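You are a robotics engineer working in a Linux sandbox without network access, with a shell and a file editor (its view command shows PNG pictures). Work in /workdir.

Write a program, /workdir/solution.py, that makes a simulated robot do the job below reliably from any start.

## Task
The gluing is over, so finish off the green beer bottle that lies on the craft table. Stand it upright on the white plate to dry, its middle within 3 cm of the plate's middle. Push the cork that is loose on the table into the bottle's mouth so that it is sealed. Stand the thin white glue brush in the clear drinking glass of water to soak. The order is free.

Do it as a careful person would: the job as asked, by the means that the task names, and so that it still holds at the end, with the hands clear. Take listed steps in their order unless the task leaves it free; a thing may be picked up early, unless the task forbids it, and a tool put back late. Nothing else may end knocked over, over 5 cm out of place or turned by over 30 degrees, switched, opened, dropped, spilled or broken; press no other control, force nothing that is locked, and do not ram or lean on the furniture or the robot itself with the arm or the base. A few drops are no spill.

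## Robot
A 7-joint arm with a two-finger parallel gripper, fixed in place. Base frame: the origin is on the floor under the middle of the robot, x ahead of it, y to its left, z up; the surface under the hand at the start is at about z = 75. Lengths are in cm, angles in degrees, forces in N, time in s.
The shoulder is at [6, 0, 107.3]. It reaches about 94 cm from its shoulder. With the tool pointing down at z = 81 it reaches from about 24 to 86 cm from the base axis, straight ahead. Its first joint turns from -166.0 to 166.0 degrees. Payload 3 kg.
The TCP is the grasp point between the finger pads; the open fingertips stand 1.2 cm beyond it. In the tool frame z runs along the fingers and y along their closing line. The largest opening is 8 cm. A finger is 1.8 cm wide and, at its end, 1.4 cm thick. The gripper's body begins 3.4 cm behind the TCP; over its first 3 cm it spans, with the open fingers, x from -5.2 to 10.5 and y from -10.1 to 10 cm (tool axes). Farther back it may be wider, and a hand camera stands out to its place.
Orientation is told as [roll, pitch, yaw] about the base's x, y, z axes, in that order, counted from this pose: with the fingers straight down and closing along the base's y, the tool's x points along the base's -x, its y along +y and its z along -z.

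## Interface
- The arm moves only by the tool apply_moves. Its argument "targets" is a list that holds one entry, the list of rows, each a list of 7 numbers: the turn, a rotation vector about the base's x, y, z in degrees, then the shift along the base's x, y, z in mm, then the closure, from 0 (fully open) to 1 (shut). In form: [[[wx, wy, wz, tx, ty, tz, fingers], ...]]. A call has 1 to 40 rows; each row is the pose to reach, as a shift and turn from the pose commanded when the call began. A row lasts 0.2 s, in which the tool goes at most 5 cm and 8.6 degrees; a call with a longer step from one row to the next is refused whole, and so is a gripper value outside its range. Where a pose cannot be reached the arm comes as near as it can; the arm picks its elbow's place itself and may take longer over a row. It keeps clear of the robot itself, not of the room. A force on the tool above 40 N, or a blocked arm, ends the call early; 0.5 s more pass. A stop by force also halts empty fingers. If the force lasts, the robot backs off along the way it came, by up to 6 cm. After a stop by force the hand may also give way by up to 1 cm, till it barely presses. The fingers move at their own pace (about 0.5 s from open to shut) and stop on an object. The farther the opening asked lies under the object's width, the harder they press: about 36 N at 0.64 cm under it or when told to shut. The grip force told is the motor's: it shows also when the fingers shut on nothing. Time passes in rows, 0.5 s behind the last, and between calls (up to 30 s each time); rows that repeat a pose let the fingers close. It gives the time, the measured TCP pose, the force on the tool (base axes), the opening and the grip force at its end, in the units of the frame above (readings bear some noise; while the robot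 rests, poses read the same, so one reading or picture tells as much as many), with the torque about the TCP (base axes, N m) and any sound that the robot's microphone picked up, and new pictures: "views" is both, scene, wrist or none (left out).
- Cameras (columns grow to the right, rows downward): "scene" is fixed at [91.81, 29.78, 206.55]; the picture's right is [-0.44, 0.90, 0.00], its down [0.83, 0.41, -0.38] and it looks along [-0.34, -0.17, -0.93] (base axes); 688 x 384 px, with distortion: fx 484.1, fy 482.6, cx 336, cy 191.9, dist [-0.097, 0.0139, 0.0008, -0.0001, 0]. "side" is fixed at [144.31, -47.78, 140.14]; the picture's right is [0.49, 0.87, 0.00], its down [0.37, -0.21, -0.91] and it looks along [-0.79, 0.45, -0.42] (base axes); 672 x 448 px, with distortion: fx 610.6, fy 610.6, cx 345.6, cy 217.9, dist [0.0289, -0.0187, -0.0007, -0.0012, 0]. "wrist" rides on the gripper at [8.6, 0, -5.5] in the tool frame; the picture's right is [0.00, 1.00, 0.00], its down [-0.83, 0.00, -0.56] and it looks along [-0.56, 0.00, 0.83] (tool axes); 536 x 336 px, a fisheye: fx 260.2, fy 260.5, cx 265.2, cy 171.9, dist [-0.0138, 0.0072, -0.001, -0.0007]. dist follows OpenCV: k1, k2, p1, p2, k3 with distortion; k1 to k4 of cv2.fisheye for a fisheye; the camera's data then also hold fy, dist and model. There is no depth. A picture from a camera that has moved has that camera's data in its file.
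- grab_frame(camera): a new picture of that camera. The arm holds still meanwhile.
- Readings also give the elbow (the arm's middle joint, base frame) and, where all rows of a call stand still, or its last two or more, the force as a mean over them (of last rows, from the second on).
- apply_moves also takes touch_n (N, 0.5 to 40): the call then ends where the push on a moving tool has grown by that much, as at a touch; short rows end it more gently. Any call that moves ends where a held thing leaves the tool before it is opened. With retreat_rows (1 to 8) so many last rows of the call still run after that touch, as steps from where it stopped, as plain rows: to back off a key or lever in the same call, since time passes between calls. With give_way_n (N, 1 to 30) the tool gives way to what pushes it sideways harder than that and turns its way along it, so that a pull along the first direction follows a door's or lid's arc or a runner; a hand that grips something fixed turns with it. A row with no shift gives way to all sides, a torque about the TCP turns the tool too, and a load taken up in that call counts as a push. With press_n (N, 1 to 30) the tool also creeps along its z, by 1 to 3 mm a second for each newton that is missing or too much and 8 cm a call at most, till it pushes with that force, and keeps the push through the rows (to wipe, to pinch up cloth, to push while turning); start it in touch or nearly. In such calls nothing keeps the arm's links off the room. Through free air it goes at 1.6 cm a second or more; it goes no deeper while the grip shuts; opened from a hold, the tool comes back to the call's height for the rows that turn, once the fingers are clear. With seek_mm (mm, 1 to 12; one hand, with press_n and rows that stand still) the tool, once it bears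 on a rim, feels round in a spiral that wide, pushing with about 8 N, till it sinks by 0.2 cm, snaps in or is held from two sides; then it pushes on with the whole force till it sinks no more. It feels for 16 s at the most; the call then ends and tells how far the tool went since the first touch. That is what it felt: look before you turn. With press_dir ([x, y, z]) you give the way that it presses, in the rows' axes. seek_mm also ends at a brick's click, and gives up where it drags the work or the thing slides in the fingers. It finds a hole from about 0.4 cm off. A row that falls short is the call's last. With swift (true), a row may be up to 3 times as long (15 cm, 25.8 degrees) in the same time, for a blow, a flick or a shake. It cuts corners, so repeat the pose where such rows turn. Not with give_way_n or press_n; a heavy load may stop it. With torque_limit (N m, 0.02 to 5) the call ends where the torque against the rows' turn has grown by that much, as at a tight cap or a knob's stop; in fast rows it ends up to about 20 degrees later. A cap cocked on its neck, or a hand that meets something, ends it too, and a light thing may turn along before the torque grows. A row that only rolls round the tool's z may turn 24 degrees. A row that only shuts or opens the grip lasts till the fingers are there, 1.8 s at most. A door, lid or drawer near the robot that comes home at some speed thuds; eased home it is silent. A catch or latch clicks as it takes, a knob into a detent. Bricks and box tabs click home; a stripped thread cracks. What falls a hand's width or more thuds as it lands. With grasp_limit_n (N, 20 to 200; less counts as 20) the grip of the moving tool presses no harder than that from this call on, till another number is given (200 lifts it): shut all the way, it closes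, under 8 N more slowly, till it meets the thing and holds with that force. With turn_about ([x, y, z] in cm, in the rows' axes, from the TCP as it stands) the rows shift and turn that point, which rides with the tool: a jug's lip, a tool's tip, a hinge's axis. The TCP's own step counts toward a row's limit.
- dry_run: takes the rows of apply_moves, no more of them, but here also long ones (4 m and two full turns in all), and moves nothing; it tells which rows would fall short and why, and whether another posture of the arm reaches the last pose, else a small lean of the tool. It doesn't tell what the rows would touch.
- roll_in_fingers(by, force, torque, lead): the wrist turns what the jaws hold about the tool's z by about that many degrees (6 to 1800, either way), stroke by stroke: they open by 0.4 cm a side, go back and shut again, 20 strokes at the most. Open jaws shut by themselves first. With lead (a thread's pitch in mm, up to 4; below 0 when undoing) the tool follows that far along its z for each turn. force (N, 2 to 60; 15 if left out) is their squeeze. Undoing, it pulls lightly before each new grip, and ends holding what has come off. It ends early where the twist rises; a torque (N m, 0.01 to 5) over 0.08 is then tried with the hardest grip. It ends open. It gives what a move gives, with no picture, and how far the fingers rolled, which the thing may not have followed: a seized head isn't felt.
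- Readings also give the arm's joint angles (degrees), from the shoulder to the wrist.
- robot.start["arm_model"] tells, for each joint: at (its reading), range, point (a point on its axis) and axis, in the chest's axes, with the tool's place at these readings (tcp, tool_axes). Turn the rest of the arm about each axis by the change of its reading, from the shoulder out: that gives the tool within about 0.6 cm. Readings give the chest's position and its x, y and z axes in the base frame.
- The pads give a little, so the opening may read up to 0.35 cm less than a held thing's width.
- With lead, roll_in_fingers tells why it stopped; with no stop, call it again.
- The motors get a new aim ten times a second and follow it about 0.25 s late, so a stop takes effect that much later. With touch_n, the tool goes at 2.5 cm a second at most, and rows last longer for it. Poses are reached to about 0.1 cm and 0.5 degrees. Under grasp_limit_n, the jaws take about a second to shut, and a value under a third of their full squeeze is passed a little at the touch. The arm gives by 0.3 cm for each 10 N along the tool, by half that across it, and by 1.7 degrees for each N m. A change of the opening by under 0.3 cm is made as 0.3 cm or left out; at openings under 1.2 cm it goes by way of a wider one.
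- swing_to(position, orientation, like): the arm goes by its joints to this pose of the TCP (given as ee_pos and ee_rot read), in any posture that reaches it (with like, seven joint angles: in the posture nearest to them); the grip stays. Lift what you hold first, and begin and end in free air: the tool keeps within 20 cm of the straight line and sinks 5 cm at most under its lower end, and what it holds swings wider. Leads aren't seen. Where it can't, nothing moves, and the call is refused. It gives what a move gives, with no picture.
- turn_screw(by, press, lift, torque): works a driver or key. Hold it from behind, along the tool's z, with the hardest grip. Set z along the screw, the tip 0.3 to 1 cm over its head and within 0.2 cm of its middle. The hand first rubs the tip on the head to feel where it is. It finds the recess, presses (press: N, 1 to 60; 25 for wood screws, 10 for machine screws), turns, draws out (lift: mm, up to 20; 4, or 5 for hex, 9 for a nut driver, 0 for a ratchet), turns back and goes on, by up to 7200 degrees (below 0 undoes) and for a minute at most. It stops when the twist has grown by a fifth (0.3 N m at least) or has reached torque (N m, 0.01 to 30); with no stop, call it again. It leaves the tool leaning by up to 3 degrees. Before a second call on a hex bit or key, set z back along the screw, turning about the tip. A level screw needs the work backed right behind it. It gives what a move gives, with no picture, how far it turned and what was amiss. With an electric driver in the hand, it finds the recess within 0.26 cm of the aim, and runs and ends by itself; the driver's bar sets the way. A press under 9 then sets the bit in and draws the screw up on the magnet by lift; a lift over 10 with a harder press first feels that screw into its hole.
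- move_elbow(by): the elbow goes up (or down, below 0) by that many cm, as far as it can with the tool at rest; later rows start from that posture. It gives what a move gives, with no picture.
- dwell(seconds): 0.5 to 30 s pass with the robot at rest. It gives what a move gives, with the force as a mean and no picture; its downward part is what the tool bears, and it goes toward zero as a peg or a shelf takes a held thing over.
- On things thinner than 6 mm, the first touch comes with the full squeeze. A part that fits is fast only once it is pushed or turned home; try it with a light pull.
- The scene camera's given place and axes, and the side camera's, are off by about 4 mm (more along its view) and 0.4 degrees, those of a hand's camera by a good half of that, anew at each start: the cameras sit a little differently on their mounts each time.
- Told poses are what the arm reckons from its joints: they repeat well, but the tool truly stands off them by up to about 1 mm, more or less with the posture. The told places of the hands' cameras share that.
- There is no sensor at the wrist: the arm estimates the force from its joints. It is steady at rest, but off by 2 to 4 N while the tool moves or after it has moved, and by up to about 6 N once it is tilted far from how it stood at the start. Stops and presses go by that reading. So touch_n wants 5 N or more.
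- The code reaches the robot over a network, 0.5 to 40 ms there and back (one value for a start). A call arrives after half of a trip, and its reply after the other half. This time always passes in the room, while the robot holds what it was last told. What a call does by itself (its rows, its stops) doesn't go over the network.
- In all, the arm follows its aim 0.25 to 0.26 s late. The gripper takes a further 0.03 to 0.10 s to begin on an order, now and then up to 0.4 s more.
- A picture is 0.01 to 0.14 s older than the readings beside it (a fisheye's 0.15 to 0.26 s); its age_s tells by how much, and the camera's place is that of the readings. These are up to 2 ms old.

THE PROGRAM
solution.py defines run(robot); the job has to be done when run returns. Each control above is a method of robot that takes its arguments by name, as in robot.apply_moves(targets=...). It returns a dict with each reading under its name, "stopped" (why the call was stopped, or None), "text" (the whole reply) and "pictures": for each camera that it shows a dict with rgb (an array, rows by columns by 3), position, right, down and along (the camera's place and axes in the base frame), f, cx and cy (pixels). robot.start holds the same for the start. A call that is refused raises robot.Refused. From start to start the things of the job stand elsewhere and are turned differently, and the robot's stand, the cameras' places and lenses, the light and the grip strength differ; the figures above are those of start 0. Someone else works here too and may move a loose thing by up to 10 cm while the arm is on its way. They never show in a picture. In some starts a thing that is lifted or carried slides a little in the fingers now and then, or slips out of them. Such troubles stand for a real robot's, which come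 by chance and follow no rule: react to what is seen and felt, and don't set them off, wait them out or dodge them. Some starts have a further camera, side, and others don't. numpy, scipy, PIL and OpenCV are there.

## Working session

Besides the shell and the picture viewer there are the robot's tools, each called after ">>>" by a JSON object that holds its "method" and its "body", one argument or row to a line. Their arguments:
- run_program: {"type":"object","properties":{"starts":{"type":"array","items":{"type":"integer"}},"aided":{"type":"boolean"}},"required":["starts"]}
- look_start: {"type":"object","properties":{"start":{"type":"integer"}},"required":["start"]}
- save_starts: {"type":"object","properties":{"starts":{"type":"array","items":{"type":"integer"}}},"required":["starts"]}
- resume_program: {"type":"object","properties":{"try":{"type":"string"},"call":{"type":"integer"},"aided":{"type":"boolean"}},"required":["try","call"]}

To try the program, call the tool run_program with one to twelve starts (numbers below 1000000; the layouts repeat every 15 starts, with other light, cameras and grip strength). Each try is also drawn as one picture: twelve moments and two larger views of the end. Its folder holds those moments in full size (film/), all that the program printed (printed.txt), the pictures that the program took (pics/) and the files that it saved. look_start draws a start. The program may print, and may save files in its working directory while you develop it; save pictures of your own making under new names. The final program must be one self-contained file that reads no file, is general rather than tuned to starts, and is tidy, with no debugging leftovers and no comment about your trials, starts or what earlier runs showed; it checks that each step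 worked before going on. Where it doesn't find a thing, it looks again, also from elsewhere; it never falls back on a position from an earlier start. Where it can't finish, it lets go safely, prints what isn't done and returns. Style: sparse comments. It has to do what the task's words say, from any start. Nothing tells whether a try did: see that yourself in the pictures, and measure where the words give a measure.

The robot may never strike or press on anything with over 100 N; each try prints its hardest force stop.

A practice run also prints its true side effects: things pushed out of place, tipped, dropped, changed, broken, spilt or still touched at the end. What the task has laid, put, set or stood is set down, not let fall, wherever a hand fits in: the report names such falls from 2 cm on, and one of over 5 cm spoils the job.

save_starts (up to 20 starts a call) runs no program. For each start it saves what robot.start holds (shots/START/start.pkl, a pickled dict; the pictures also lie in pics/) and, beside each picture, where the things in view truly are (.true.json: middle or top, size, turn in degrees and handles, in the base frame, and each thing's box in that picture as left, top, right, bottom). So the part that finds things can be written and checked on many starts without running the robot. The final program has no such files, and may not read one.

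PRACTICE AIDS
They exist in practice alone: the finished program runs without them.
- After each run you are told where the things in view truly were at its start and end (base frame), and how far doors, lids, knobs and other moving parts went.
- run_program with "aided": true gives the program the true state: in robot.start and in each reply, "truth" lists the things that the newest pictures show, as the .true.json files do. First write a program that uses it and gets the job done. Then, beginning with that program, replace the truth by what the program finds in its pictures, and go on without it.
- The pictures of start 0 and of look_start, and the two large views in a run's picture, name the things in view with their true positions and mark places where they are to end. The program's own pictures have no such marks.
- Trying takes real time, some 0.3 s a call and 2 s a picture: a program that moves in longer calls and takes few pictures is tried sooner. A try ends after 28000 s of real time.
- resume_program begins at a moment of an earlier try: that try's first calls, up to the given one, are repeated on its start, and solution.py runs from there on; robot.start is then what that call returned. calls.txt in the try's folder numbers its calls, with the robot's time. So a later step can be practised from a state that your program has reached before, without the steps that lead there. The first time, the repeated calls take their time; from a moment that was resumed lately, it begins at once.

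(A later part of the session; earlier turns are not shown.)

>>> {"method": "run_program", "body": {
  "starts": [101,102,103,104,105,106,107,108,109,110,112,113],
  "aided": true
}}

```text
start 101: the program ran to its end; ended at 191 s after 126 calls; force stops 0; side effects: none; picture: runs/021_start101/film.png
truly, at the start (base frame, cm): beer bottle middle [41.4, 24.0, 78.7], turned -148.0 degrees; plate top [70.8, 33.0, 75.3], turned -10.0 degrees; glue brush middle [49.3, 43.1, 75.4], turned -110.0 degrees; rinsing glass middle [60.3, 3.2, 80.0], turned 175.0 degrees; glue jar middle [37.8, 40.3, 79.7], turned 90.0 degrees; pink paint tube cap middle [36.5, 47.2, 84.5], turned 37.0 degrees; glue jar lid middle [37.8, 31.9, 75.7], turned 89.0 degrees; paint bottle cap middle [35.0, 48.7, 85.0], turned 60.0 degrees; paint bottle cap middle [33.9, 50.6, 86.2], turned 110.0 degrees; white paint tube cap middle [37.5, 50.8, 84.6], turned 108.0 degrees; purple paint tube cap middle [31.5, 48.6, 84.5], turned -67.0 degrees; pink paint tube middle [36.2, 47.6, 80.0], turned 37.0 degrees; blue sand jar lid middle [35.0, 0.5, 82.6], turned 78.0 degrees; paint bottle middle [35.0, 48.7, 80.4], turned 60.0 degrees; white paint tube middle [37.0, 50.7, 80.1], turned 108.0 degrees; yellow sand jar middle [67.5, 13.5, 78.9], turned 82.0 degrees
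truly, at the end (base frame, cm): beer bottle middle [70.1, 34.3, 89.3], turned -149.0 degrees; plate top [70.8, 33.0, 75.3], turned -10.0 degrees; glue brush middle [59.2, 4.9, 83.6], turned -60.0 degrees; rinsing glass middle [60.3, 3.2, 80.0], turned 175.0 degrees; bottle cork middle [70.1, 34.3, 102.9], turned 109.0 degrees; plate middle [70.8, 33.0, 76.1], turned -10.0 degrees; teaspoon middle [71.0, 50.5, 75.7], turned -176.0 degrees; yellow sand jar middle [67.5, 13.5, 78.9], turned 82.0 degrees; pink paint tube cap middle [36.5, 47.2, 84.5], turned 37.0 degrees; white paint tube cap middle [37.5, 50.8, 84.6], turned 108.0 degrees; paint bottle cap middle [35.0, 48.7, 85.0], turned 60.0 degrees; glue jar middle [37.8, 40.3, 79.7], turned 90.0 degrees; paint bottle cap middle [33.9, 50.6, 86.2], turned 110.0 degrees; yellow sand jar lid middle [75.5, 7.5, 75.5], turned 90.0 degrees
truly, parts that move: small spray bottle trigger turns from 0 (shut) to 20 (open) degrees: -0 at the start, -0 to -0 on the way, -0 at the end; banding wheel plate turns from 0 (shut) to 360 (open) degrees: -0 at the start, -0 to -0 on the way, -0 at the end; spares drawer slides from 0 (shut) to 95 (open) mm: 0 at the start, 0 to 0 on the way, 0 at the end; sticks drawer slides from 0 (shut) to 95 (open) mm: 0 at the start, 0 to 0 on the way, 0 at the end; tubes drawer slides from 0 (shut) to 95 (open) mm: 0 at the start, 0 to 0 on the way, 0 at the end; dial turns from 0 (shut) to 355 (open) degrees: 0 at the start, 0 to 0 on the way, 0 at the end; corks drawer slides from 0 (shut) to 95 (open) mm: 0 at the start, 0 to 0 on the way, 0 at the end
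126 Done.
126 cpu 29 MB 281

start 102: the program ran to its end; ended at 190 s after 120 calls; force stops 0; side effects: none; picture: runs/021_start102/film.png
truly, at the start (base frame, cm): beer bottle middle [36.4, 19.0, 78.7], turned -148.0 degrees; plate top [65.9, 29.8, 75.3], turned 86.0 degrees; glue brush middle [44.3, 38.2, 75.4], turned -110.0 degrees; rinsing glass middle [54.8, -1.7, 80.0], turned -95.0 degrees; paint bottle cap middle [28.9, 45.6, 86.2], turned 110.0 degrees; paint bottle cap middle [30.0, 43.7, 85.0], turned 60.0 degrees; purple paint tube cap middle [26.5, 43.6, 84.5], turned -67.0 degrees; pink paint tube cap middle [31.5, 42.3, 84.5], turned 37.0 degrees; white paint tube cap middle [32.5, 45.8, 84.6], turned 108.0 degrees; purple paint tube middle [27.1, 43.9, 80.1], turned -67.0 degrees; paint bottle middle [28.9, 45.6, 81.0], turned 110.0 degrees; pink paint tube middle [31.2, 42.6, 80.0], turned 37.0 degrees; white paint tube middle [32.0, 45.7, 80.1], turned 108.0 degrees; paint bottle middle [30.0, 43.7, 80.4], turned 60.0 degrees; flame tin middle [29.5, 44.9, 79.6], turned 90.0 degrees; glue jar middle [32.8, 35.4, 79.7], turned 90.0 degrees
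truly, at the end (base frame, cm): beer bottle middle [66.0, 30.1, 89.3], turned -143.0 degrees; plate top [65.9, 29.8, 75.3], turned 86.0 degrees; glue brush middle [56.0, -0.1, 83.6], turned -123.0 degrees; rinsing glass middle [54.8, -1.7, 80.0], turned -95.0 degrees; bottle cork middle [66.0, 30.1, 102.9], turned 108.0 degrees; plate middle [65.9, 29.8, 76.1], turned 86.0 degrees; yellow sand jar middle [62.5, 8.5, 78.9], turned 82.0 degrees; teaspoon middle [66.0, 45.5, 75.7], turned -176.0 degrees; yellow sand jar lid middle [70.5, 2.5, 75.5], turned 90.0 degrees; pink paint tube cap middle [31.5, 42.3, 84.5], turned 37.0 degrees
truly, parts that move: small spray bottle trigger turns from 0 (shut) to 20 (open) degrees: -0 at the start, -0 to -0 on the way, -0 at the end; banding wheel plate turns from 0 (shut) to 360 (open) degrees: -0 at the start, -0 to -0 on the way, -0 at the end; spares drawer slides from 0 (shut) to 95 (open) mm: 0 at the start, 0 to 0 on the way, 0 at the end; sticks drawer slides from 0 (shut) to 95 (open) mm: 0 at the start, 0 to 0 on the way, 0 at the end; tubes drawer slides from 0 (shut) to 95 (open) mm: 0 at the start, 0 to 0 on the way, 0 at the end; corks drawer slides from 0 (shut) to 95 (open) mm: 0 at the start, 0 to 0 on the way, 0 at the end; dial turns from 0 (shut) to 355 (open) degrees: 0 at the start, 0 to 0 on the way, 0 at the end; kitchen scale tare button slides from 0 (shut) to 2 (open) mm: -0 at the start, -0 to -0 on the way, -0 at the end
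120 Done.
120 cpu 28 MB 278

start 103: the program ran to its end; ended at 180 s after 117 calls; force stops 0; side effects: none; picture: runs/021_start103/film.png
truly, at the start (base frame, cm): beer bottle middle [41.4, 19.0, 78.7], turned -148.0 degrees; plate top [75.0, 25.6, 75.3], turned -91.0 degrees; glue brush middle [52.0, 44.2, 75.4], turned 150.0 degrees; rinsing glass middle [72.8, -5.5, 80.0], turned -89.0 degrees; paint bottle cap middle [33.9, 45.6, 86.2], turned 110.0 degrees; paint bottle cap middle [35.0, 43.7, 85.0], turned 60.0 degrees; purple paint tube cap middle [31.5, 43.6, 84.5], turned -67.0 degrees; pink paint tube cap middle [36.5, 42.3, 84.5], turned 37.0 degrees; white paint tube cap middle [37.5, 45.9, 84.6], turned 108.0 degrees; pink paint tube middle [36.2, 42.6, 80.0], turned 37.0 degrees; purple paint tube middle [32.1, 43.9, 80.1], turned -67.0 degrees; glue jar middle [37.8, 35.4, 79.7], turned 90.0 degrees; paint bottle middle [33.9, 45.6, 81.0], turned 110.0 degrees; paint bottle middle [35.0, 43.7, 80.4], turned 60.0 degrees; white paint tube middle [37.0, 45.7, 80.1], turned 108.0 degrees; flame tin middle [34.5, 44.9, 79.6], turned 90.0 degrees
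truly, at the end (base frame, cm): beer bottle middle [74.5, 25.8, 89.3], turned 41.0 degrees; plate top [75.0, 25.6, 75.3], turned -91.0 degrees; glue brush middle [73.0, -7.4, 83.6], turned 99.0 degrees; rinsing glass middle [72.8, -5.5, 80.0], turned -89.0 degrees; bottle cork middle [74.5, 25.8, 102.9], turned 104.0 degrees; plate middle [75.0, 25.6, 76.1], turned -91.0 degrees; yellow sand jar middle [67.5, 8.5, 78.9], turned 82.0 degrees; yellow sand jar lid middle [75.5, 2.5, 75.5], turned 90.0 degrees; teaspoon middle [71.0, 45.5, 75.7], turned -176.0 degrees
truly, parts that move: small spray bottle trigger turns from 0 (shut) to 20 (open) degrees: -0 at the start, -0 to -0 on the way, -0 at the end; banding wheel plate turns from 0 (shut) to 360 (open) degrees: -0 at the start, -0 to -0 on the way, -0 at the end; spares drawer slides from 0 (shut) to 95 (open) mm: 0 at the start, 0 to 0 on the way, 0 at the end; dial turns from 0 (shut) to 355 (open) degrees: 0 at the start, 0 to 0 on the way, 0 at the end
117 Done.
117 cpu 27 MB 284

start 104: the program ran to its end; ended at 189 s after 119 calls; force stops 0; side effects: none; picture: runs/021_start104/film.png
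truly, at the start (base frame, cm): beer bottle middle [36.4, 19.0, 78.7], turned -148.0 degrees; plate top [63.4, 26.0, 75.3], turned -99.0 degrees; glue brush middle [44.3, 38.1, 75.4], turned -110.0 degrees; rinsing glass middle [54.8, -3.1, 80.0], turned 65.0 degrees; pink paint tube cap middle [31.5, 42.2, 84.5], turned 37.0 degrees; paint bottle cap middle [30.0, 43.7, 85.0], turned 60.0 degrees; paint bottle cap middle [28.9, 45.6, 86.2], turned 110.0 degrees; white paint tube cap middle [32.5, 45.8, 84.6], turned 108.0 degrees; purple paint tube cap middle [26.5, 43.6, 84.5], turned -67.0 degrees; glue jar middle [32.8, 35.3, 79.7], turned 90.0 degrees; pink paint tube middle [31.2, 42.6, 80.0], turned 37.0 degrees; white paint tube middle [32.0, 45.7, 80.1], turned 108.0 degrees; purple paint tube middle [27.1, 43.9, 80.1], turned -67.0 degrees; paint bottle middle [30.0, 43.7, 80.4], turned 60.0 degrees; paint bottle middle [28.9, 45.6, 81.0], turned 110.0 degrees; flame tin middle [29.5, 44.9, 79.6], turned 90.0 degrees
truly, at the end (base frame, cm): beer bottle middle [63.5, 25.5, 89.3], turned 31.0 degrees; plate top [63.4, 26.0, 75.3], turned -99.0 degrees; glue brush middle [55.7, -1.4, 83.6], turned -118.0 degrees; rinsing glass middle [54.8, -3.1, 80.0], turned 65.0 degrees; bottle cork middle [63.5, 25.5, 102.9], turned 108.0 degrees; plate middle [63.4, 26.0, 76.1], turned -99.0 degrees; yellow sand jar middle [62.5, 8.5, 78.9], turned 82.0 degrees; yellow sand jar lid middle [70.5, 2.5, 75.5], turned 90.0 degrees; teaspoon middle [66.0, 45.5, 75.7], turned -176.0 degrees; pink paint tube cap middle [31.5, 42.2, 84.5], turned 37.0 degrees; glue jar middle [32.8, 35.3, 79.7], turned 90.0 degrees
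truly, parts that move: small spray bottle trigger turns from 0 (shut) to 20 (open) degrees: -0 at the start, -0 to -0 on the way, -0 at the end; banding wheel plate turns from 0 (shut) to 360 (open) degrees: -0 at the start, -0 to -0 on the way, -0 at the end; spares drawer slides from 0 (shut) to 95 (open) mm: 0 at the start, 0 to 0 on the way, 0 at the end; sticks drawer slides from 0 (shut) to 95 (open) mm: 0 at the start, 0 to 0 on the way, 0 at the end; tubes drawer slides from 0 (shut) to 95 (open) mm: 0 at the start, 0 to 0 on the way, 0 at the end; dial turns from 0 (shut) to 355 (open) degrees: 0 at the start, 0 to 0 on the way, 0 at the end
119 Done.
119 cpu 28 MB 288

start 105: the program ran to its end; ended at 223 s after 148 calls; force stops 0; side effects: none; picture: runs/021_start105/film.png
truly, at the start (base frame, cm): beer bottle middle [41.4, 14.0, 78.7], turned -148.0 degrees; plate top [64.6, 24.3, 75.3], turned 90.0 degrees; glue brush middle [49.3, 33.1, 75.4], turned -110.0 degrees; rinsing glass middle [62.7, -9.6, 80.0], turned 19.0 degrees; pink paint tube cap middle [36.5, 37.2, 84.5], turned 37.0 degrees; paint bottle cap middle [35.0, 38.7, 85.0], turned 60.0 degrees; paint bottle cap middle [33.9, 40.6, 86.2], turned 110.0 degrees; purple paint tube cap middle [31.5, 38.6, 84.5], turned -67.0 degrees; glue jar middle [37.8, 30.3, 79.7], turned 90.0 degrees; white paint tube cap middle [37.5, 40.8, 84.6], turned 108.0 degrees; glue jar lid middle [37.8, 21.9, 75.7], turned 89.0 degrees; pink paint tube middle [36.2, 37.6, 80.0], turned 37.0 degrees; purple paint tube middle [32.1, 38.9, 80.1], turned -67.0 degrees; paint bottle middle [35.0, 38.7, 80.4], turned 60.0 degrees; white paint tube middle [37.0, 40.7, 80.1], turned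 108.0 degrees; paint bottle middle [33.9, 40.6, 81.0], turned 110.0 degrees
truly, at the end (base frame, cm): beer bottle middle [64.7, 23.8, 89.3], turned 100.0 degrees; plate top [64.6, 24.3, 75.3], turned 90.0 degrees; glue brush middle [61.7, -7.9, 83.6], turned -60.0 degrees; rinsing glass middle [62.7, -9.6, 80.0], turned 19.0 degrees; bottle cork middle [64.7, 23.8, 102.9], turned 103.0 degrees; plate middle [64.6, 24.3, 76.1], turned 90.0 degrees; yellow sand jar middle [67.5, 3.5, 78.9], turned 82.0 degrees; teaspoon middle [71.0, 40.5, 75.7], turned -176.0 degrees; pink paint tube cap middle [36.5, 37.2, 84.5], turned 37.0 degrees; white paint tube cap middle [37.5, 40.8, 84.6], turned 108.0 degrees; glue jar middle [37.8, 30.3, 79.7], turned 90.0 degrees; paint bottle cap middle [35.0, 38.7, 85.0], turned 60.0 degrees; paint bottle cap middle [33.9, 40.6, 86.2], turned 110.0 degrees; glue jar lid middle [38.0, 22.3, 75.6], turned 84.0 degrees; pink paint tube middle [36.2, 37.6, 80.0], turned 37.0 degrees; yellow sand jar lid middle [75.5, -2.5, 75.5], turned 90.0 degrees
truly, parts that move: small spray bottle trigger turns from 0 (shut) to 20 (open) degrees: -0 at the start, -0 to -0 on the way, -0 at the end; banding wheel plate turns from 0 (shut) to 360 (open) degrees: -0 at the start, -0 to -0 on the way, -0 at the end; spares drawer slides from 0 (shut) to 95 (open) mm: 0 at the start, 0 to 0 on the way, 0 at the end; tubes drawer slides from 0 (shut) to 95 (open) mm: 0 at the start, 0 to 0 on the way, 0 at the end; sticks drawer slides from 0 (shut) to 95 (open) mm: 0 at the start, 0 to 0 on the way, 0 at the end; corks drawer slides from 0 (shut) to 95 (open) mm: 0 at the start, 0 to 0 on the way, 0 at the end; dial turns from 0 (shut) to 355 (open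) degrees: 0 at the start, 0 to 0 on the way, 0 at the end
53 stand_bottle: it slipped out of the fingers
148 Done.
148 cpu 34 MB 287

start 106: the program ran to its end; ended at 188 s after 122 calls; force stops 0; side effects: none; picture: runs/021_start106/film.png
truly, at the start (base frame, cm): beer bottle middle [41.4, 14.0, 78.7], turned -148.0 degrees; plate top [64.6, 24.3, 75.3], turned 90.0 degrees; glue brush middle [49.3, 33.1, 75.4], turned -110.0 degrees; rinsing glass middle [61.8, -5.8, 80.0], turned 15.0 degrees; pink paint tube cap middle [36.5, 37.2, 84.5], turned 37.0 degrees; paint bottle cap middle [35.0, 38.7, 85.0], turned 60.0 degrees; paint bottle cap middle [33.9, 40.6, 86.2], turned 110.0 degrees; white paint tube cap middle [37.5, 40.8, 84.6], turned 108.0 degrees; purple paint tube cap middle [31.5, 38.6, 84.5], turned -67.0 degrees; glue jar middle [37.8, 30.3, 79.7], turned 90.0 degrees; pink paint tube middle [36.2, 37.6, 80.0], turned 37.0 degrees; white paint tube middle [37.0, 40.7, 80.1], turned 108.0 degrees; paint bottle middle [35.0, 38.7, 80.4], turned 60.0 degrees; purple paint tube middle [32.1, 38.9, 80.1], turned -67.0 degrees; paint bottle middle [33.9, 40.6, 81.0], turned 110.0 degrees; flame tin middle [34.5, 39.9, 79.6], turned 90.0 degrees
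truly, at the end (base frame, cm): beer bottle middle [64.7, 24.2, 89.3], turned 151.0 degrees; plate top [64.6, 24.3, 75.3], turned 90.0 degrees; glue brush middle [62.8, -4.1, 83.6], turned -120.0 degrees; rinsing glass middle [61.8, -5.8, 80.0], turned 15.0 degrees; bottle cork middle [64.7, 24.2, 102.9], turned 107.0 degrees; plate middle [64.6, 24.3, 76.1], turned 90.0 degrees; yellow sand jar middle [67.5, 3.5, 78.9], turned 82.0 degrees; teaspoon middle [71.0, 40.5, 75.7], turned -176.0 degrees; pink paint tube cap middle [36.5, 37.2, 84.5], turned 37.0 degrees; white paint tube cap middle [37.5, 40.8, 84.6], turned 108.0 degrees; glue jar middle [37.8, 30.3, 79.7], turned 90.0 degrees; paint bottle cap middle [35.0, 38.7, 85.0], turned 60.0 degrees; paint bottle cap middle [33.9, 40.6, 86.2], turned 110.0 degrees; glue jar lid middle [37.8, 21.9, 75.6], turned 89.0 degrees; white paint tube middle [37.0, 40.7, 80.1], turned 108.0 degrees; yellow sand jar lid middle [75.5, -2.5, 75.5], turned 90.0 degrees
truly, parts that move: small spray bottle trigger turns from 0 (shut) to 20 (open) degrees: -0 at the start, -0 to -0 on the way, -0 at the end; banding wheel plate turns from 0 (shut) to 360 (open) degrees: -0 at the start, -0 to -0 on the way, -0 at the end; spares drawer slides from 0 (shut) to 95 (open) mm: 0 at the start, 0 to 0 on the way, 0 at the end; tubes drawer slides from 0 (shut) to 95 (open) mm: 0 at the start, 0 to 0 on the way, 0 at the end; sticks drawer slides from 0 (shut) to 95 (open) mm: 0 at the start, 0 to 0 on the way, 0 at the end; dial turns from 0 (shut) to 355 (open) degrees: 0 at the start, 0 to 0 on the way, 0 at the end; corks drawer slides from 0 (shut) to 95 (open) mm: 0 at the start, 0 to 0 on the way, 0 at the end
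122 Done.
122 cpu 28 MB 296

start 107: the program ran to its end; ended at 226 s after 151 calls; force stops 0; side effects: none; picture: runs/021_start107/film.png
truly, at the start (base frame, cm): beer bottle middle [41.4, 19.0, 78.7], turned -148.0 degrees; plate top [64.6, 29.3, 75.3], turned 90.0 degrees; glue brush middle [49.3, 38.1, 75.4], turned -110.0 degrees; rinsing glass middle [64.4, -5.4, 80.0], turned 89.0 degrees; small spray bottle trigger middle [39.0, -23.0, 93.0], turned to -0.0 degrees (shut 0.0, open 20.0); small spray bottle middle [36.0, -23.5, 86.2], turned -170.0 degrees; red sand jar lid middle [35.8, -14.0, 82.6], turned 87.0 degrees; banding wheel plate middle [43.5, -35.5, 80.5], turned to -0.0 degrees (shut 0.0, open 360.0); blue sand jar lid middle [35.0, -4.5, 82.6], turned 78.0 degrees; funnel middle [47.7, -12.6, 79.1], turned -70.0 degrees; red sand jar middle [35.8, -14.0, 78.9], turned 87.0 degrees; mixing cup middle [61.5, -14.5, 78.0], turned 90.0 degrees; banding wheel middle [43.5, -35.5, 77.3], turned 90.0 degrees; blue sand jar middle [35.0, -4.5, 78.9], turned 78.0 degrees
truly, at the end (base frame, cm): beer bottle middle [64.8, 30.0, 89.3], turned 16.0 degrees; plate top [64.6, 29.3, 75.3], turned 90.0 degrees; glue brush middle [63.4, -3.7, 83.6], turned -61.0 degrees; rinsing glass middle [64.4, -5.4, 80.0], turned 89.0 degrees; bottle cork middle [64.8, 30.0, 102.9], turned 129.0 degrees; plate middle [64.6, 29.3, 76.1], turned 90.0 degrees; yellow sand jar middle [67.5, 8.5, 78.9], turned 82.0 degrees; teaspoon middle [71.0, 45.5, 75.7], turned -176.0 degrees; pink paint tube cap middle [36.5, 42.2, 84.5], turned 37.0 degrees; white paint tube cap middle [37.5, 45.8, 84.6], turned 108.0 degrees; glue jar middle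 [37.8, 35.4, 79.7], turned 90.0 degrees; paint bottle cap middle [35.0, 43.7, 85.0], turned 60.0 degrees; paint bottle cap middle [33.9, 45.6, 86.2], turned 110.0 degrees; pink paint tube middle [36.2, 42.6, 80.0], turned 37.0 degrees; white paint tube middle [37.0, 45.7, 80.1], turned 108.0 degrees; glue jar lid middle [37.1, 28.8, 75.6], turned 97.0 degrees
truly, parts that move: small spray bottle trigger turns from 0 (shut) to 20 (open) degrees: -0 at the start, -0 to -0 on the way, -0 at the end; banding wheel plate turns from 0 (shut) to 360 (open) degrees: -0 at the start, -0 to -0 on the way, -0 at the end; spares drawer slides from 0 (shut) to 95 (open) mm: 0 at the start, 0 to 0 on the way, 0 at the end; sticks drawer slides from 0 (shut) to 95 (open) mm: 0 at the start, 0 to 0 on the way, 0 at the end; tubes drawer slides from 0 (shut) to 95 (open) mm: 0 at the start, 0 to 0 on the way, 0 at the end; dial turns from 0 (shut) to 355 (open) degrees: 0 at the start, 0 to 0 on the way, 0 at the end; corks drawer slides from 0 (shut) to 95 (open) mm: 0 at the start, 0 to 0 on the way, 0 at the end
52 stand_bottle: it slipped out of the fingers
151 Done.
151 cpu 35 MB 287

start 108: the program ran to its end; ended at 192 s after 123 calls; force stops 0; side effects: none; picture: runs/021_start108/film.png
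truly, at the start (base frame, cm): beer bottle middle [41.4, 24.0, 78.7], turned -148.0 degrees; plate top [64.6, 34.3, 75.3], turned 90.0 degrees; glue brush middle [49.3, 43.2, 75.4], turned -110.0 degrees; rinsing glass middle [59.6, 2.1, 80.0], turned -47.0 degrees; blue sand jar lid middle [35.0, 0.5, 82.6], turned 78.0 degrees; blue sand jar middle [35.0, 0.5, 78.9], turned 78.0 degrees; small spray bottle trigger middle [39.0, -18.0, 93.0], turned to -0.0 degrees (shut 0.0, open 20.0); red sand jar lid middle [35.8, -9.0, 82.6], turned 87.0 degrees; glue jar lid middle [37.8, 31.9, 75.7], turned 89.0 degrees; red sand jar middle [35.8, -9.0, 78.9], turned 87.0 degrees; funnel middle [47.7, -7.6, 79.1], turned -70.0 degrees; glue jar middle [37.8, 40.4, 79.7], turned 90.0 degrees; pink paint tube cap middle [36.5, 47.3, 84.5], turned 37.0 degrees; small spray bottle middle [36.0, -18.5, 86.2], turned -170.0 degrees; paint bottle cap middle [35.0, 48.7, 85.0], turned 60.0 degrees
truly, at the end (base frame, cm): beer bottle middle [64.8, 34.4, 89.3], turned 151.0 degrees; plate top [64.6, 34.3, 75.3], turned 90.0 degrees; glue brush middle [58.2, 3.5, 83.6], turned -40.0 degrees; rinsing glass middle [59.6, 2.1, 80.0], turned -47.0 degrees; bottle cork middle [64.8, 34.4, 102.9], turned 112.0 degrees; plate middle [64.6, 34.3, 76.1], turned 90.0 degrees; teaspoon middle [71.0, 50.5, 75.7], turned -176.0 degrees; yellow sand jar middle [67.5, 13.5, 78.9], turned 82.0 degrees; white paint tube cap middle [37.5, 50.9, 84.6], turned 108.0 degrees; paint bottle cap middle [35.0, 48.7, 85.0], turned 60.0 degrees; glue jar middle [37.8, 40.4, 79.7], turned 90.0 degrees; paint bottle cap middle [33.9, 50.6, 86.2], turned 110.0 degrees; white paint tube middle [37.0, 50.7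, 80.1], turned 108.0 degrees; purple paint tube cap middle [31.5, 48.6, 84.5], turned -67.0 degrees; glue jar lid middle [37.8, 31.9, 75.6], turned 89.0 degrees; paint bottle middle [35.0, 48.7, 80.4], turned 60.0 degrees
truly, parts that move: small spray bottle trigger turns from 0 (shut) to 20 (open) degrees: -0 at the start, -0 to -0 on the way, -0 at the end; banding wheel plate turns from 0 (shut) to 360 (open) degrees: -0 at the start, -0 to -0 on the way, -0 at the end; spares drawer slides from 0 (shut) to 95 (open) mm: 0 at the start, 0 to 0 on the way, 0 at the end; sticks drawer slides from 0 (shut) to 95 (open) mm: 0 at the start, 0 to 0 on the way, 0 at the end; dial turns from 0 (shut) to 355 (open) degrees: 0 at the start, 0 to 0 on the way, 0 at the end; tubes drawer slides from 0 (shut) to 95 (open) mm: 0 at the start, 0 to 0 on the way, 0 at the end
123 Done.
123 cpu 28 MB 282

start 109: the program ran to its end; ended at 188 s after 122 calls; force stops 0; side effects: none; picture: runs/021_start109/film.png
truly, at the start (base frame, cm): beer bottle middle [41.4, 14.0, 78.7], turned -148.0 degrees; plate top [73.6, 22.7, 75.3], turned -76.0 degrees; glue brush middle [56.1, 33.1, 75.4], turned -99.0 degrees; rinsing glass middle [59.3, -6.9, 80.0], turned 26.0 degrees; pink paint tube cap middle [36.5, 37.2, 84.5], turned 37.0 degrees; paint bottle cap middle [35.0, 38.7, 85.0], turned 60.0 degrees; glue jar middle [37.8, 30.3, 79.7], turned 90.0 degrees; white paint tube cap middle [37.5, 40.8, 84.6], turned 108.0 degrees; paint bottle cap middle [33.9, 40.6, 86.2], turned 110.0 degrees; purple paint tube cap middle [31.5, 38.6, 84.5], turned -67.0 degrees; pink paint tube middle [36.2, 37.6, 80.0], turned 37.0 degrees; glue jar lid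 middle [37.8, 21.9, 75.7], turned 89.0 degrees; white paint tube middle [37.0, 40.7, 80.1], turned 108.0 degrees; paint bottle middle [35.0, 38.7, 80.4], turned 60.0 degrees; purple paint tube middle [32.1, 38.9, 80.1], turned -67.0 degrees; paint bottle middle [33.9, 40.6, 81.0], turned 110.0 degrees
truly, at the end (base frame, cm): beer bottle middle [73.6, 23.1, 89.3], turned -159.0 degrees; plate top [73.6, 22.7, 75.3], turned -76.0 degrees; glue brush middle [60.4, -5.3, 83.6], turned -120.0 degrees; rinsing glass middle [59.3, -6.9, 80.0], turned 26.0 degrees; bottle cork middle [73.6, 23.1, 102.9], turned 108.0 degrees; plate middle [73.6, 22.7, 76.1], turned -76.0 degrees; yellow sand jar middle [67.5, 3.5, 78.9], turned 82.0 degrees; teaspoon middle [71.0, 40.5, 75.7], turned -176.0 degrees; yellow sand jar lid middle [75.5, -2.5, 75.5], turned 90.0 degrees
truly, parts that move: small spray bottle trigger turns from 0 (shut) to 20 (open) degrees: -0 at the start, -0 to -0 on the way, -0 at the end; banding wheel plate turns from 0 (shut) to 360 (open) degrees: -0 at the start, -0 to -0 on the way, -0 at the end; dial turns from 0 (shut) to 355 (open) degrees: 0 at the start, 0 to 0 on the way, 0 at the end; spares drawer slides from 0 (shut) to 95 (open) mm: 0 at the start, 0 to 0 on the way, 0 at the end
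122 Done.
122 cpu 27 MB 282

start 110: the program ran to its end; ended at 192 s after 126 calls; force stops 0; side effects: none; picture: runs/021_start110/film.png
truly, at the start (base frame, cm): beer bottle middle [46.4, 19.0, 78.7], turned -148.0 degrees; plate top [77.6, 27.9, 75.3], turned -6.0 degrees; glue brush middle [54.3, 38.2, 75.4], turned -110.0 degrees; rinsing glass middle [51.8, -0.8, 80.0], turned -85.0 degrees; pink paint tube cap middle [41.5, 42.3, 84.5], turned 37.0 degrees; paint bottle cap middle [40.0, 43.7, 85.0], turned 60.0 degrees; paint bottle cap middle [38.9, 45.7, 86.2], turned 110.0 degrees; purple paint tube cap middle [36.5, 43.6, 84.5], turned -67.0 degrees; glue jar middle [42.8, 35.4, 79.7], turned 90.0 degrees; white paint tube cap middle [42.5, 45.9, 84.6], turned 108.0 degrees; glue jar lid middle [42.8, 26.9, 75.7], turned 89.0 degrees; pink paint tube middle [41.2, 42.6, 80.0], turned 37.0 degrees; purple paint tube middle [37.1, 43.9, 80.1], turned -67.0 degrees; paint bottle middle [40.0, 43.7, 80.4], turned 60.0 degrees; white paint tube middle [42.0, 45.7, 80.1], turned 108.0 degrees; paint bottle middle [38.9, 45.7, 81.0], turned 110.0 degrees
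truly, at the end (base frame, cm): beer bottle middle [77.3, 27.7, 89.3], turned 111.0 degrees; plate top [77.6, 27.9, 75.3], turned -6.0 degrees; glue brush middle [50.2, 0.4, 83.6], turned -37.0 degrees; rinsing glass middle [51.8, -0.8, 80.0], turned -85.0 degrees; bottle cork middle [77.3, 27.7, 102.9], turned 105.0 degrees; plate middle [77.6, 27.9, 76.1], turned -6.0 degrees; yellow sand jar middle [72.5, 8.5, 78.9], turned 82.0 degrees; teaspoon middle [76.0, 45.5, 75.7], turned -176.0 degrees; yellow sand jar lid middle [80.5, 2.5, 75.5], turned 90.0 degrees; pink paint tube cap middle [41.5, 42.3, 84.5], turned 37.0 degrees; white paint tube cap middle [42.5, 45.9, 84.6], turned 108.0 degrees
truly, parts that move: small spray bottle trigger turns from 0 (shut) to 20 (open) degrees: -0 at the start, -0 to -0 on the way, -0 at the end; banding wheel plate turns from 0 (shut) to 360 (open) degrees: -0 at the start, -0 to -0 on the way, -0 at the end; spares drawer slides from 0 (shut) to 95 (open) mm: 0 at the start, 0 to 0 on the way, 0 at the end; sticks drawer slides from 0 (shut) to 95 (open) mm: 0 at the start, 0 to 0 on the way, 0 at the end; tubes drawer slides from 0 (shut) to 95 (open) mm: 0 at the start, 0 to 0 on the way, 0 at the end; corks drawer slides from 0 (shut) to 95 (open) mm: 0 at the start, 0 to 0 on the way, 0 at the end; dial turns from 0 (shut) to 355 (open) degrees: 0 at the start, 0 to 0 on the way, 0 at the end
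126 Done.
126 cpu 27 MB 274

start 112: the program ran to its end; ended at 267 s after 172 calls; force stops 0; side effects: none; picture: runs/021_start112/film.png
truly, at the start (base frame, cm): beer bottle middle [41.4, 19.0, 78.7], turned -148.0 degrees; plate top [64.6, 29.3, 75.3], turned 90.0 degrees; glue brush middle [50.8, 44.1, 75.4], turned 173.0 degrees; rinsing glass middle [63.7, -2.7, 80.0], turned 165.0 degrees; blue sand jar lid middle [35.0, -4.5, 82.6], turned 78.0 degrees; blue sand jar middle [35.0, -4.5, 78.9], turned 78.0 degrees; glue jar lid middle [37.8, 26.9, 75.7], turned 89.0 degrees; glue jar middle [37.8, 35.3, 79.7], turned 90.0 degrees; pink paint tube cap middle [36.5, 42.2, 84.5], turned 37.0 degrees; red sand jar lid middle [35.8, -14.0, 82.6], turned 87.0 degrees; paint bottle cap middle [35.0, 43.7, 85.0], turned 60.0 degrees; small spray bottle trigger middle [39.0, -23.0, 93.0], turned to -0.0 degrees (shut 0.0, open 20.0); purple paint tube cap middle [31.5, 43.6, 84.5], turned -67.0 degrees; paint bottle cap middle [33.9, 45.6, 86.2], turned 110.0 degrees; white paint tube cap middle [37.5, 45.8, 84.6], turned 108.0 degrees; pink paint tube middle [36.2, 42.6, 80.0], turned 37.0 degrees
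truly, at the end (base frame, cm): beer bottle middle [64.8, 29.3, 89.3], turned 151.0 degrees; plate top [64.6, 29.3, 75.3], turned 90.0 degrees; glue brush middle [62.2, -1.4, 83.6], turned -41.0 degrees; rinsing glass middle [63.7, -2.7, 80.0], turned 165.0 degrees; bottle cork middle [64.8, 29.3, 102.9], turned 129.0 degrees; plate middle [64.6, 29.3, 76.1], turned 90.0 degrees; yellow sand jar middle [67.5, 8.5, 78.9], turned 82.0 degrees; teaspoon middle [71.0, 45.5, 75.7], turned -176.0 degrees; pink paint tube cap middle [36.5, 42.2, 84.5], turned 37.0 degrees; white paint tube cap middle [37.5, 45.8, 84.6], turned 108.0 degrees; glue jar middle [37.8, 35.3, 79.7], turned 90.0 degrees; paint bottle cap middle [35.0, 43.7, 85.0], turned 60.0 degrees; paint bottle cap middle [33.9, 45.6, 86.2], turned 110.0 degrees; pink paint tube middle [36.2, 42.6, 80.0], turned 37.0 degrees; glue jar lid middle [37.8, 26.9, 75.6], turned 89.0 degrees; white paint tube middle [37.0, 45.7, 80.1], turned 108.0 degrees
truly, parts that move: small spray bottle trigger turns from 0 (shut) to 20 (open) degrees: -0 at the start, -0 to -0 on the way, -0 at the end; banding wheel plate turns from 0 (shut) to 360 (open) degrees: -0 at the start, -0 to -0 on the way, -0 at the end; spares drawer slides from 0 (shut) to 95 (open) mm: 0 at the start, 0 to 0 on the way, 0 at the end; tubes drawer slides from 0 (shut) to 95 (open) mm: 0 at the start, 0 to 0 on the way, 0 at the end; dial turns from 0 (shut) to 355 (open) degrees: 0 at the start, 0 to 0 on the way, 0 at the end; corks drawer slides from 0 (shut) to 95 (open) mm: 0 at the start, 0 to 0 on the way, 0 at the end; sticks drawer slides from 0 (shut) to 95 (open) mm: 0 at the start, 0 to 0 on the way, 0 at the end
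42 soak_brush: the glass is not in sight
172 Done.
172 cpu 39 MB 286

start 113: the program ran to its end; ended at 207 s after 147 calls; force stops 1, the hardest at 40 N; side effects: none; picture: runs/021_start113/film.png
truly, at the start (base frame, cm): beer bottle middle [48.6, 61.0, 78.7], turned 32.0 degrees; plate top [19.7, 51.8, 75.3], turned -8.0 degrees; glue brush middle [39.1, 32.6, 75.4], turned -10.0 degrees; rinsing glass middle [26.2, 81.4, 80.0], turned -85.0 degrees; plate middle [19.7, 51.8, 76.1], turned -8.0 degrees; pink paint tube cap middle [53.5, 37.8, 84.5], turned -143.0 degrees; white paint tube cap middle [52.5, 34.2, 84.6], turned -72.0 degrees; paint bottle cap middle [55.0, 36.3, 85.0], turned -120.0 degrees; teaspoon middle [19.0, 34.5, 75.7], turned 4.0 degrees; paint bottle cap middle [56.1, 34.4, 86.2], turned -70.0 degrees; glue jar middle [52.2, 44.7, 79.7], turned -90.0 degrees; purple paint tube cap middle [58.5, 36.4, 84.5], turned 113.0 degrees; paint bottle middle [55.0, 36.3, 80.4], turned -120.0 degrees; yellow sand jar middle [22.5, 71.5, 78.9], turned -98.0 degrees; glue jar lid middle [52.2, 53.1, 75.7], turned -91.0 degrees; paint bottle middle [56.1, 34.4, 81.0], turned -70.0 degrees
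truly, at the end (base frame, cm): beer bottle middle [20.1, 51.1, 89.3], turned 61.0 degrees; plate top [19.7, 51.8, 75.3], turned -8.0 degrees; glue brush middle [26.0, 83.4, 83.6], turned -82.0 degrees; rinsing glass middle [26.2, 81.4, 80.0], turned -85.0 degrees; bottle cork middle [20.1, 51.1, 102.9], turned -113.0 degrees; plate middle [19.7, 51.8, 76.1], turned -8.0 degrees; teaspoon middle [19.0, 34.5, 75.7], turned 4.0 degrees; yellow sand jar middle [22.5, 71.5, 78.9], turned -98.0 degrees; yellow sand jar lid middle [14.5, 77.5, 75.5], turned -90.0 degrees
truly, parts that move: small spray bottle trigger turns from 0 (shut) to 20 (open) degrees: -0 at the start, -0 to -0 on the way, -0 at the end
147 Done.
147 cpu 28 MB 265
```

```bash
cd /workdir; ls; ls runs 2>/dev/null | tail -20; wc -l src/*; cat dev/build.sh dev/lg.sh dev/seg.sh
```

```text
dev
pics
runs
shots
solution.py
src
start0
view
018_start63
019_start75
019_start78
019_start80
019_start83
019_start84
019_start89
020_start80
021_start101
021_start102
021_start103
021_start104
021_start105
021_start106
021_start107
021_start108
021_start109
021_start110
021_start112
021_start113
   93 src/10_geom.py
   72 src/20_kin.py
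  171 src/30_view.py
  262 src/40_find.py
   73 src/50_room.py
  166 src/60_arm.py
  453 src/70_job.py
 1290 total
#!/bin/bash
cd /workdir; cat src/[0-9]*.py > dev/sol.py
if [ "$1" = final ]; then cp dev/sol.py solution.py; else cat dev/sol.py dev/debug.py $1 > solution.py; fi
#!/bin/bash
# lg.sh RUN PATTERN [width]: matching log lines, each with the number of the call before it
for d in /workdir/runs/$1*; do echo "== $(basename $d)"; awk -v pat="$2" '/^[0-9]/{n=$1} $0~pat{ if ($0 ~ /^[0-9]/) print; else {sub(/^ +/,""); print n, $0}}' $d/log.txt | tr -s ' ' | cut -c1-${3:-150}; done
#!/bin/bash
# seg.sh RUN FROM TO [exclude] [width]
/workdir/dev/lg.sh $1 '.' 220 | awk -v a=$2 -v b=$3 '$1>=a && $1<=b && !/^==/' | grep -v "${4:-look}" | sed 's/attempt\///; s/\/begin//; s/ M \[.*\] op/ op/; s/: the force.*//; s/ cpu .*//; s/ t [0-9.]* / /' | cut -c1-${5:-150}
```

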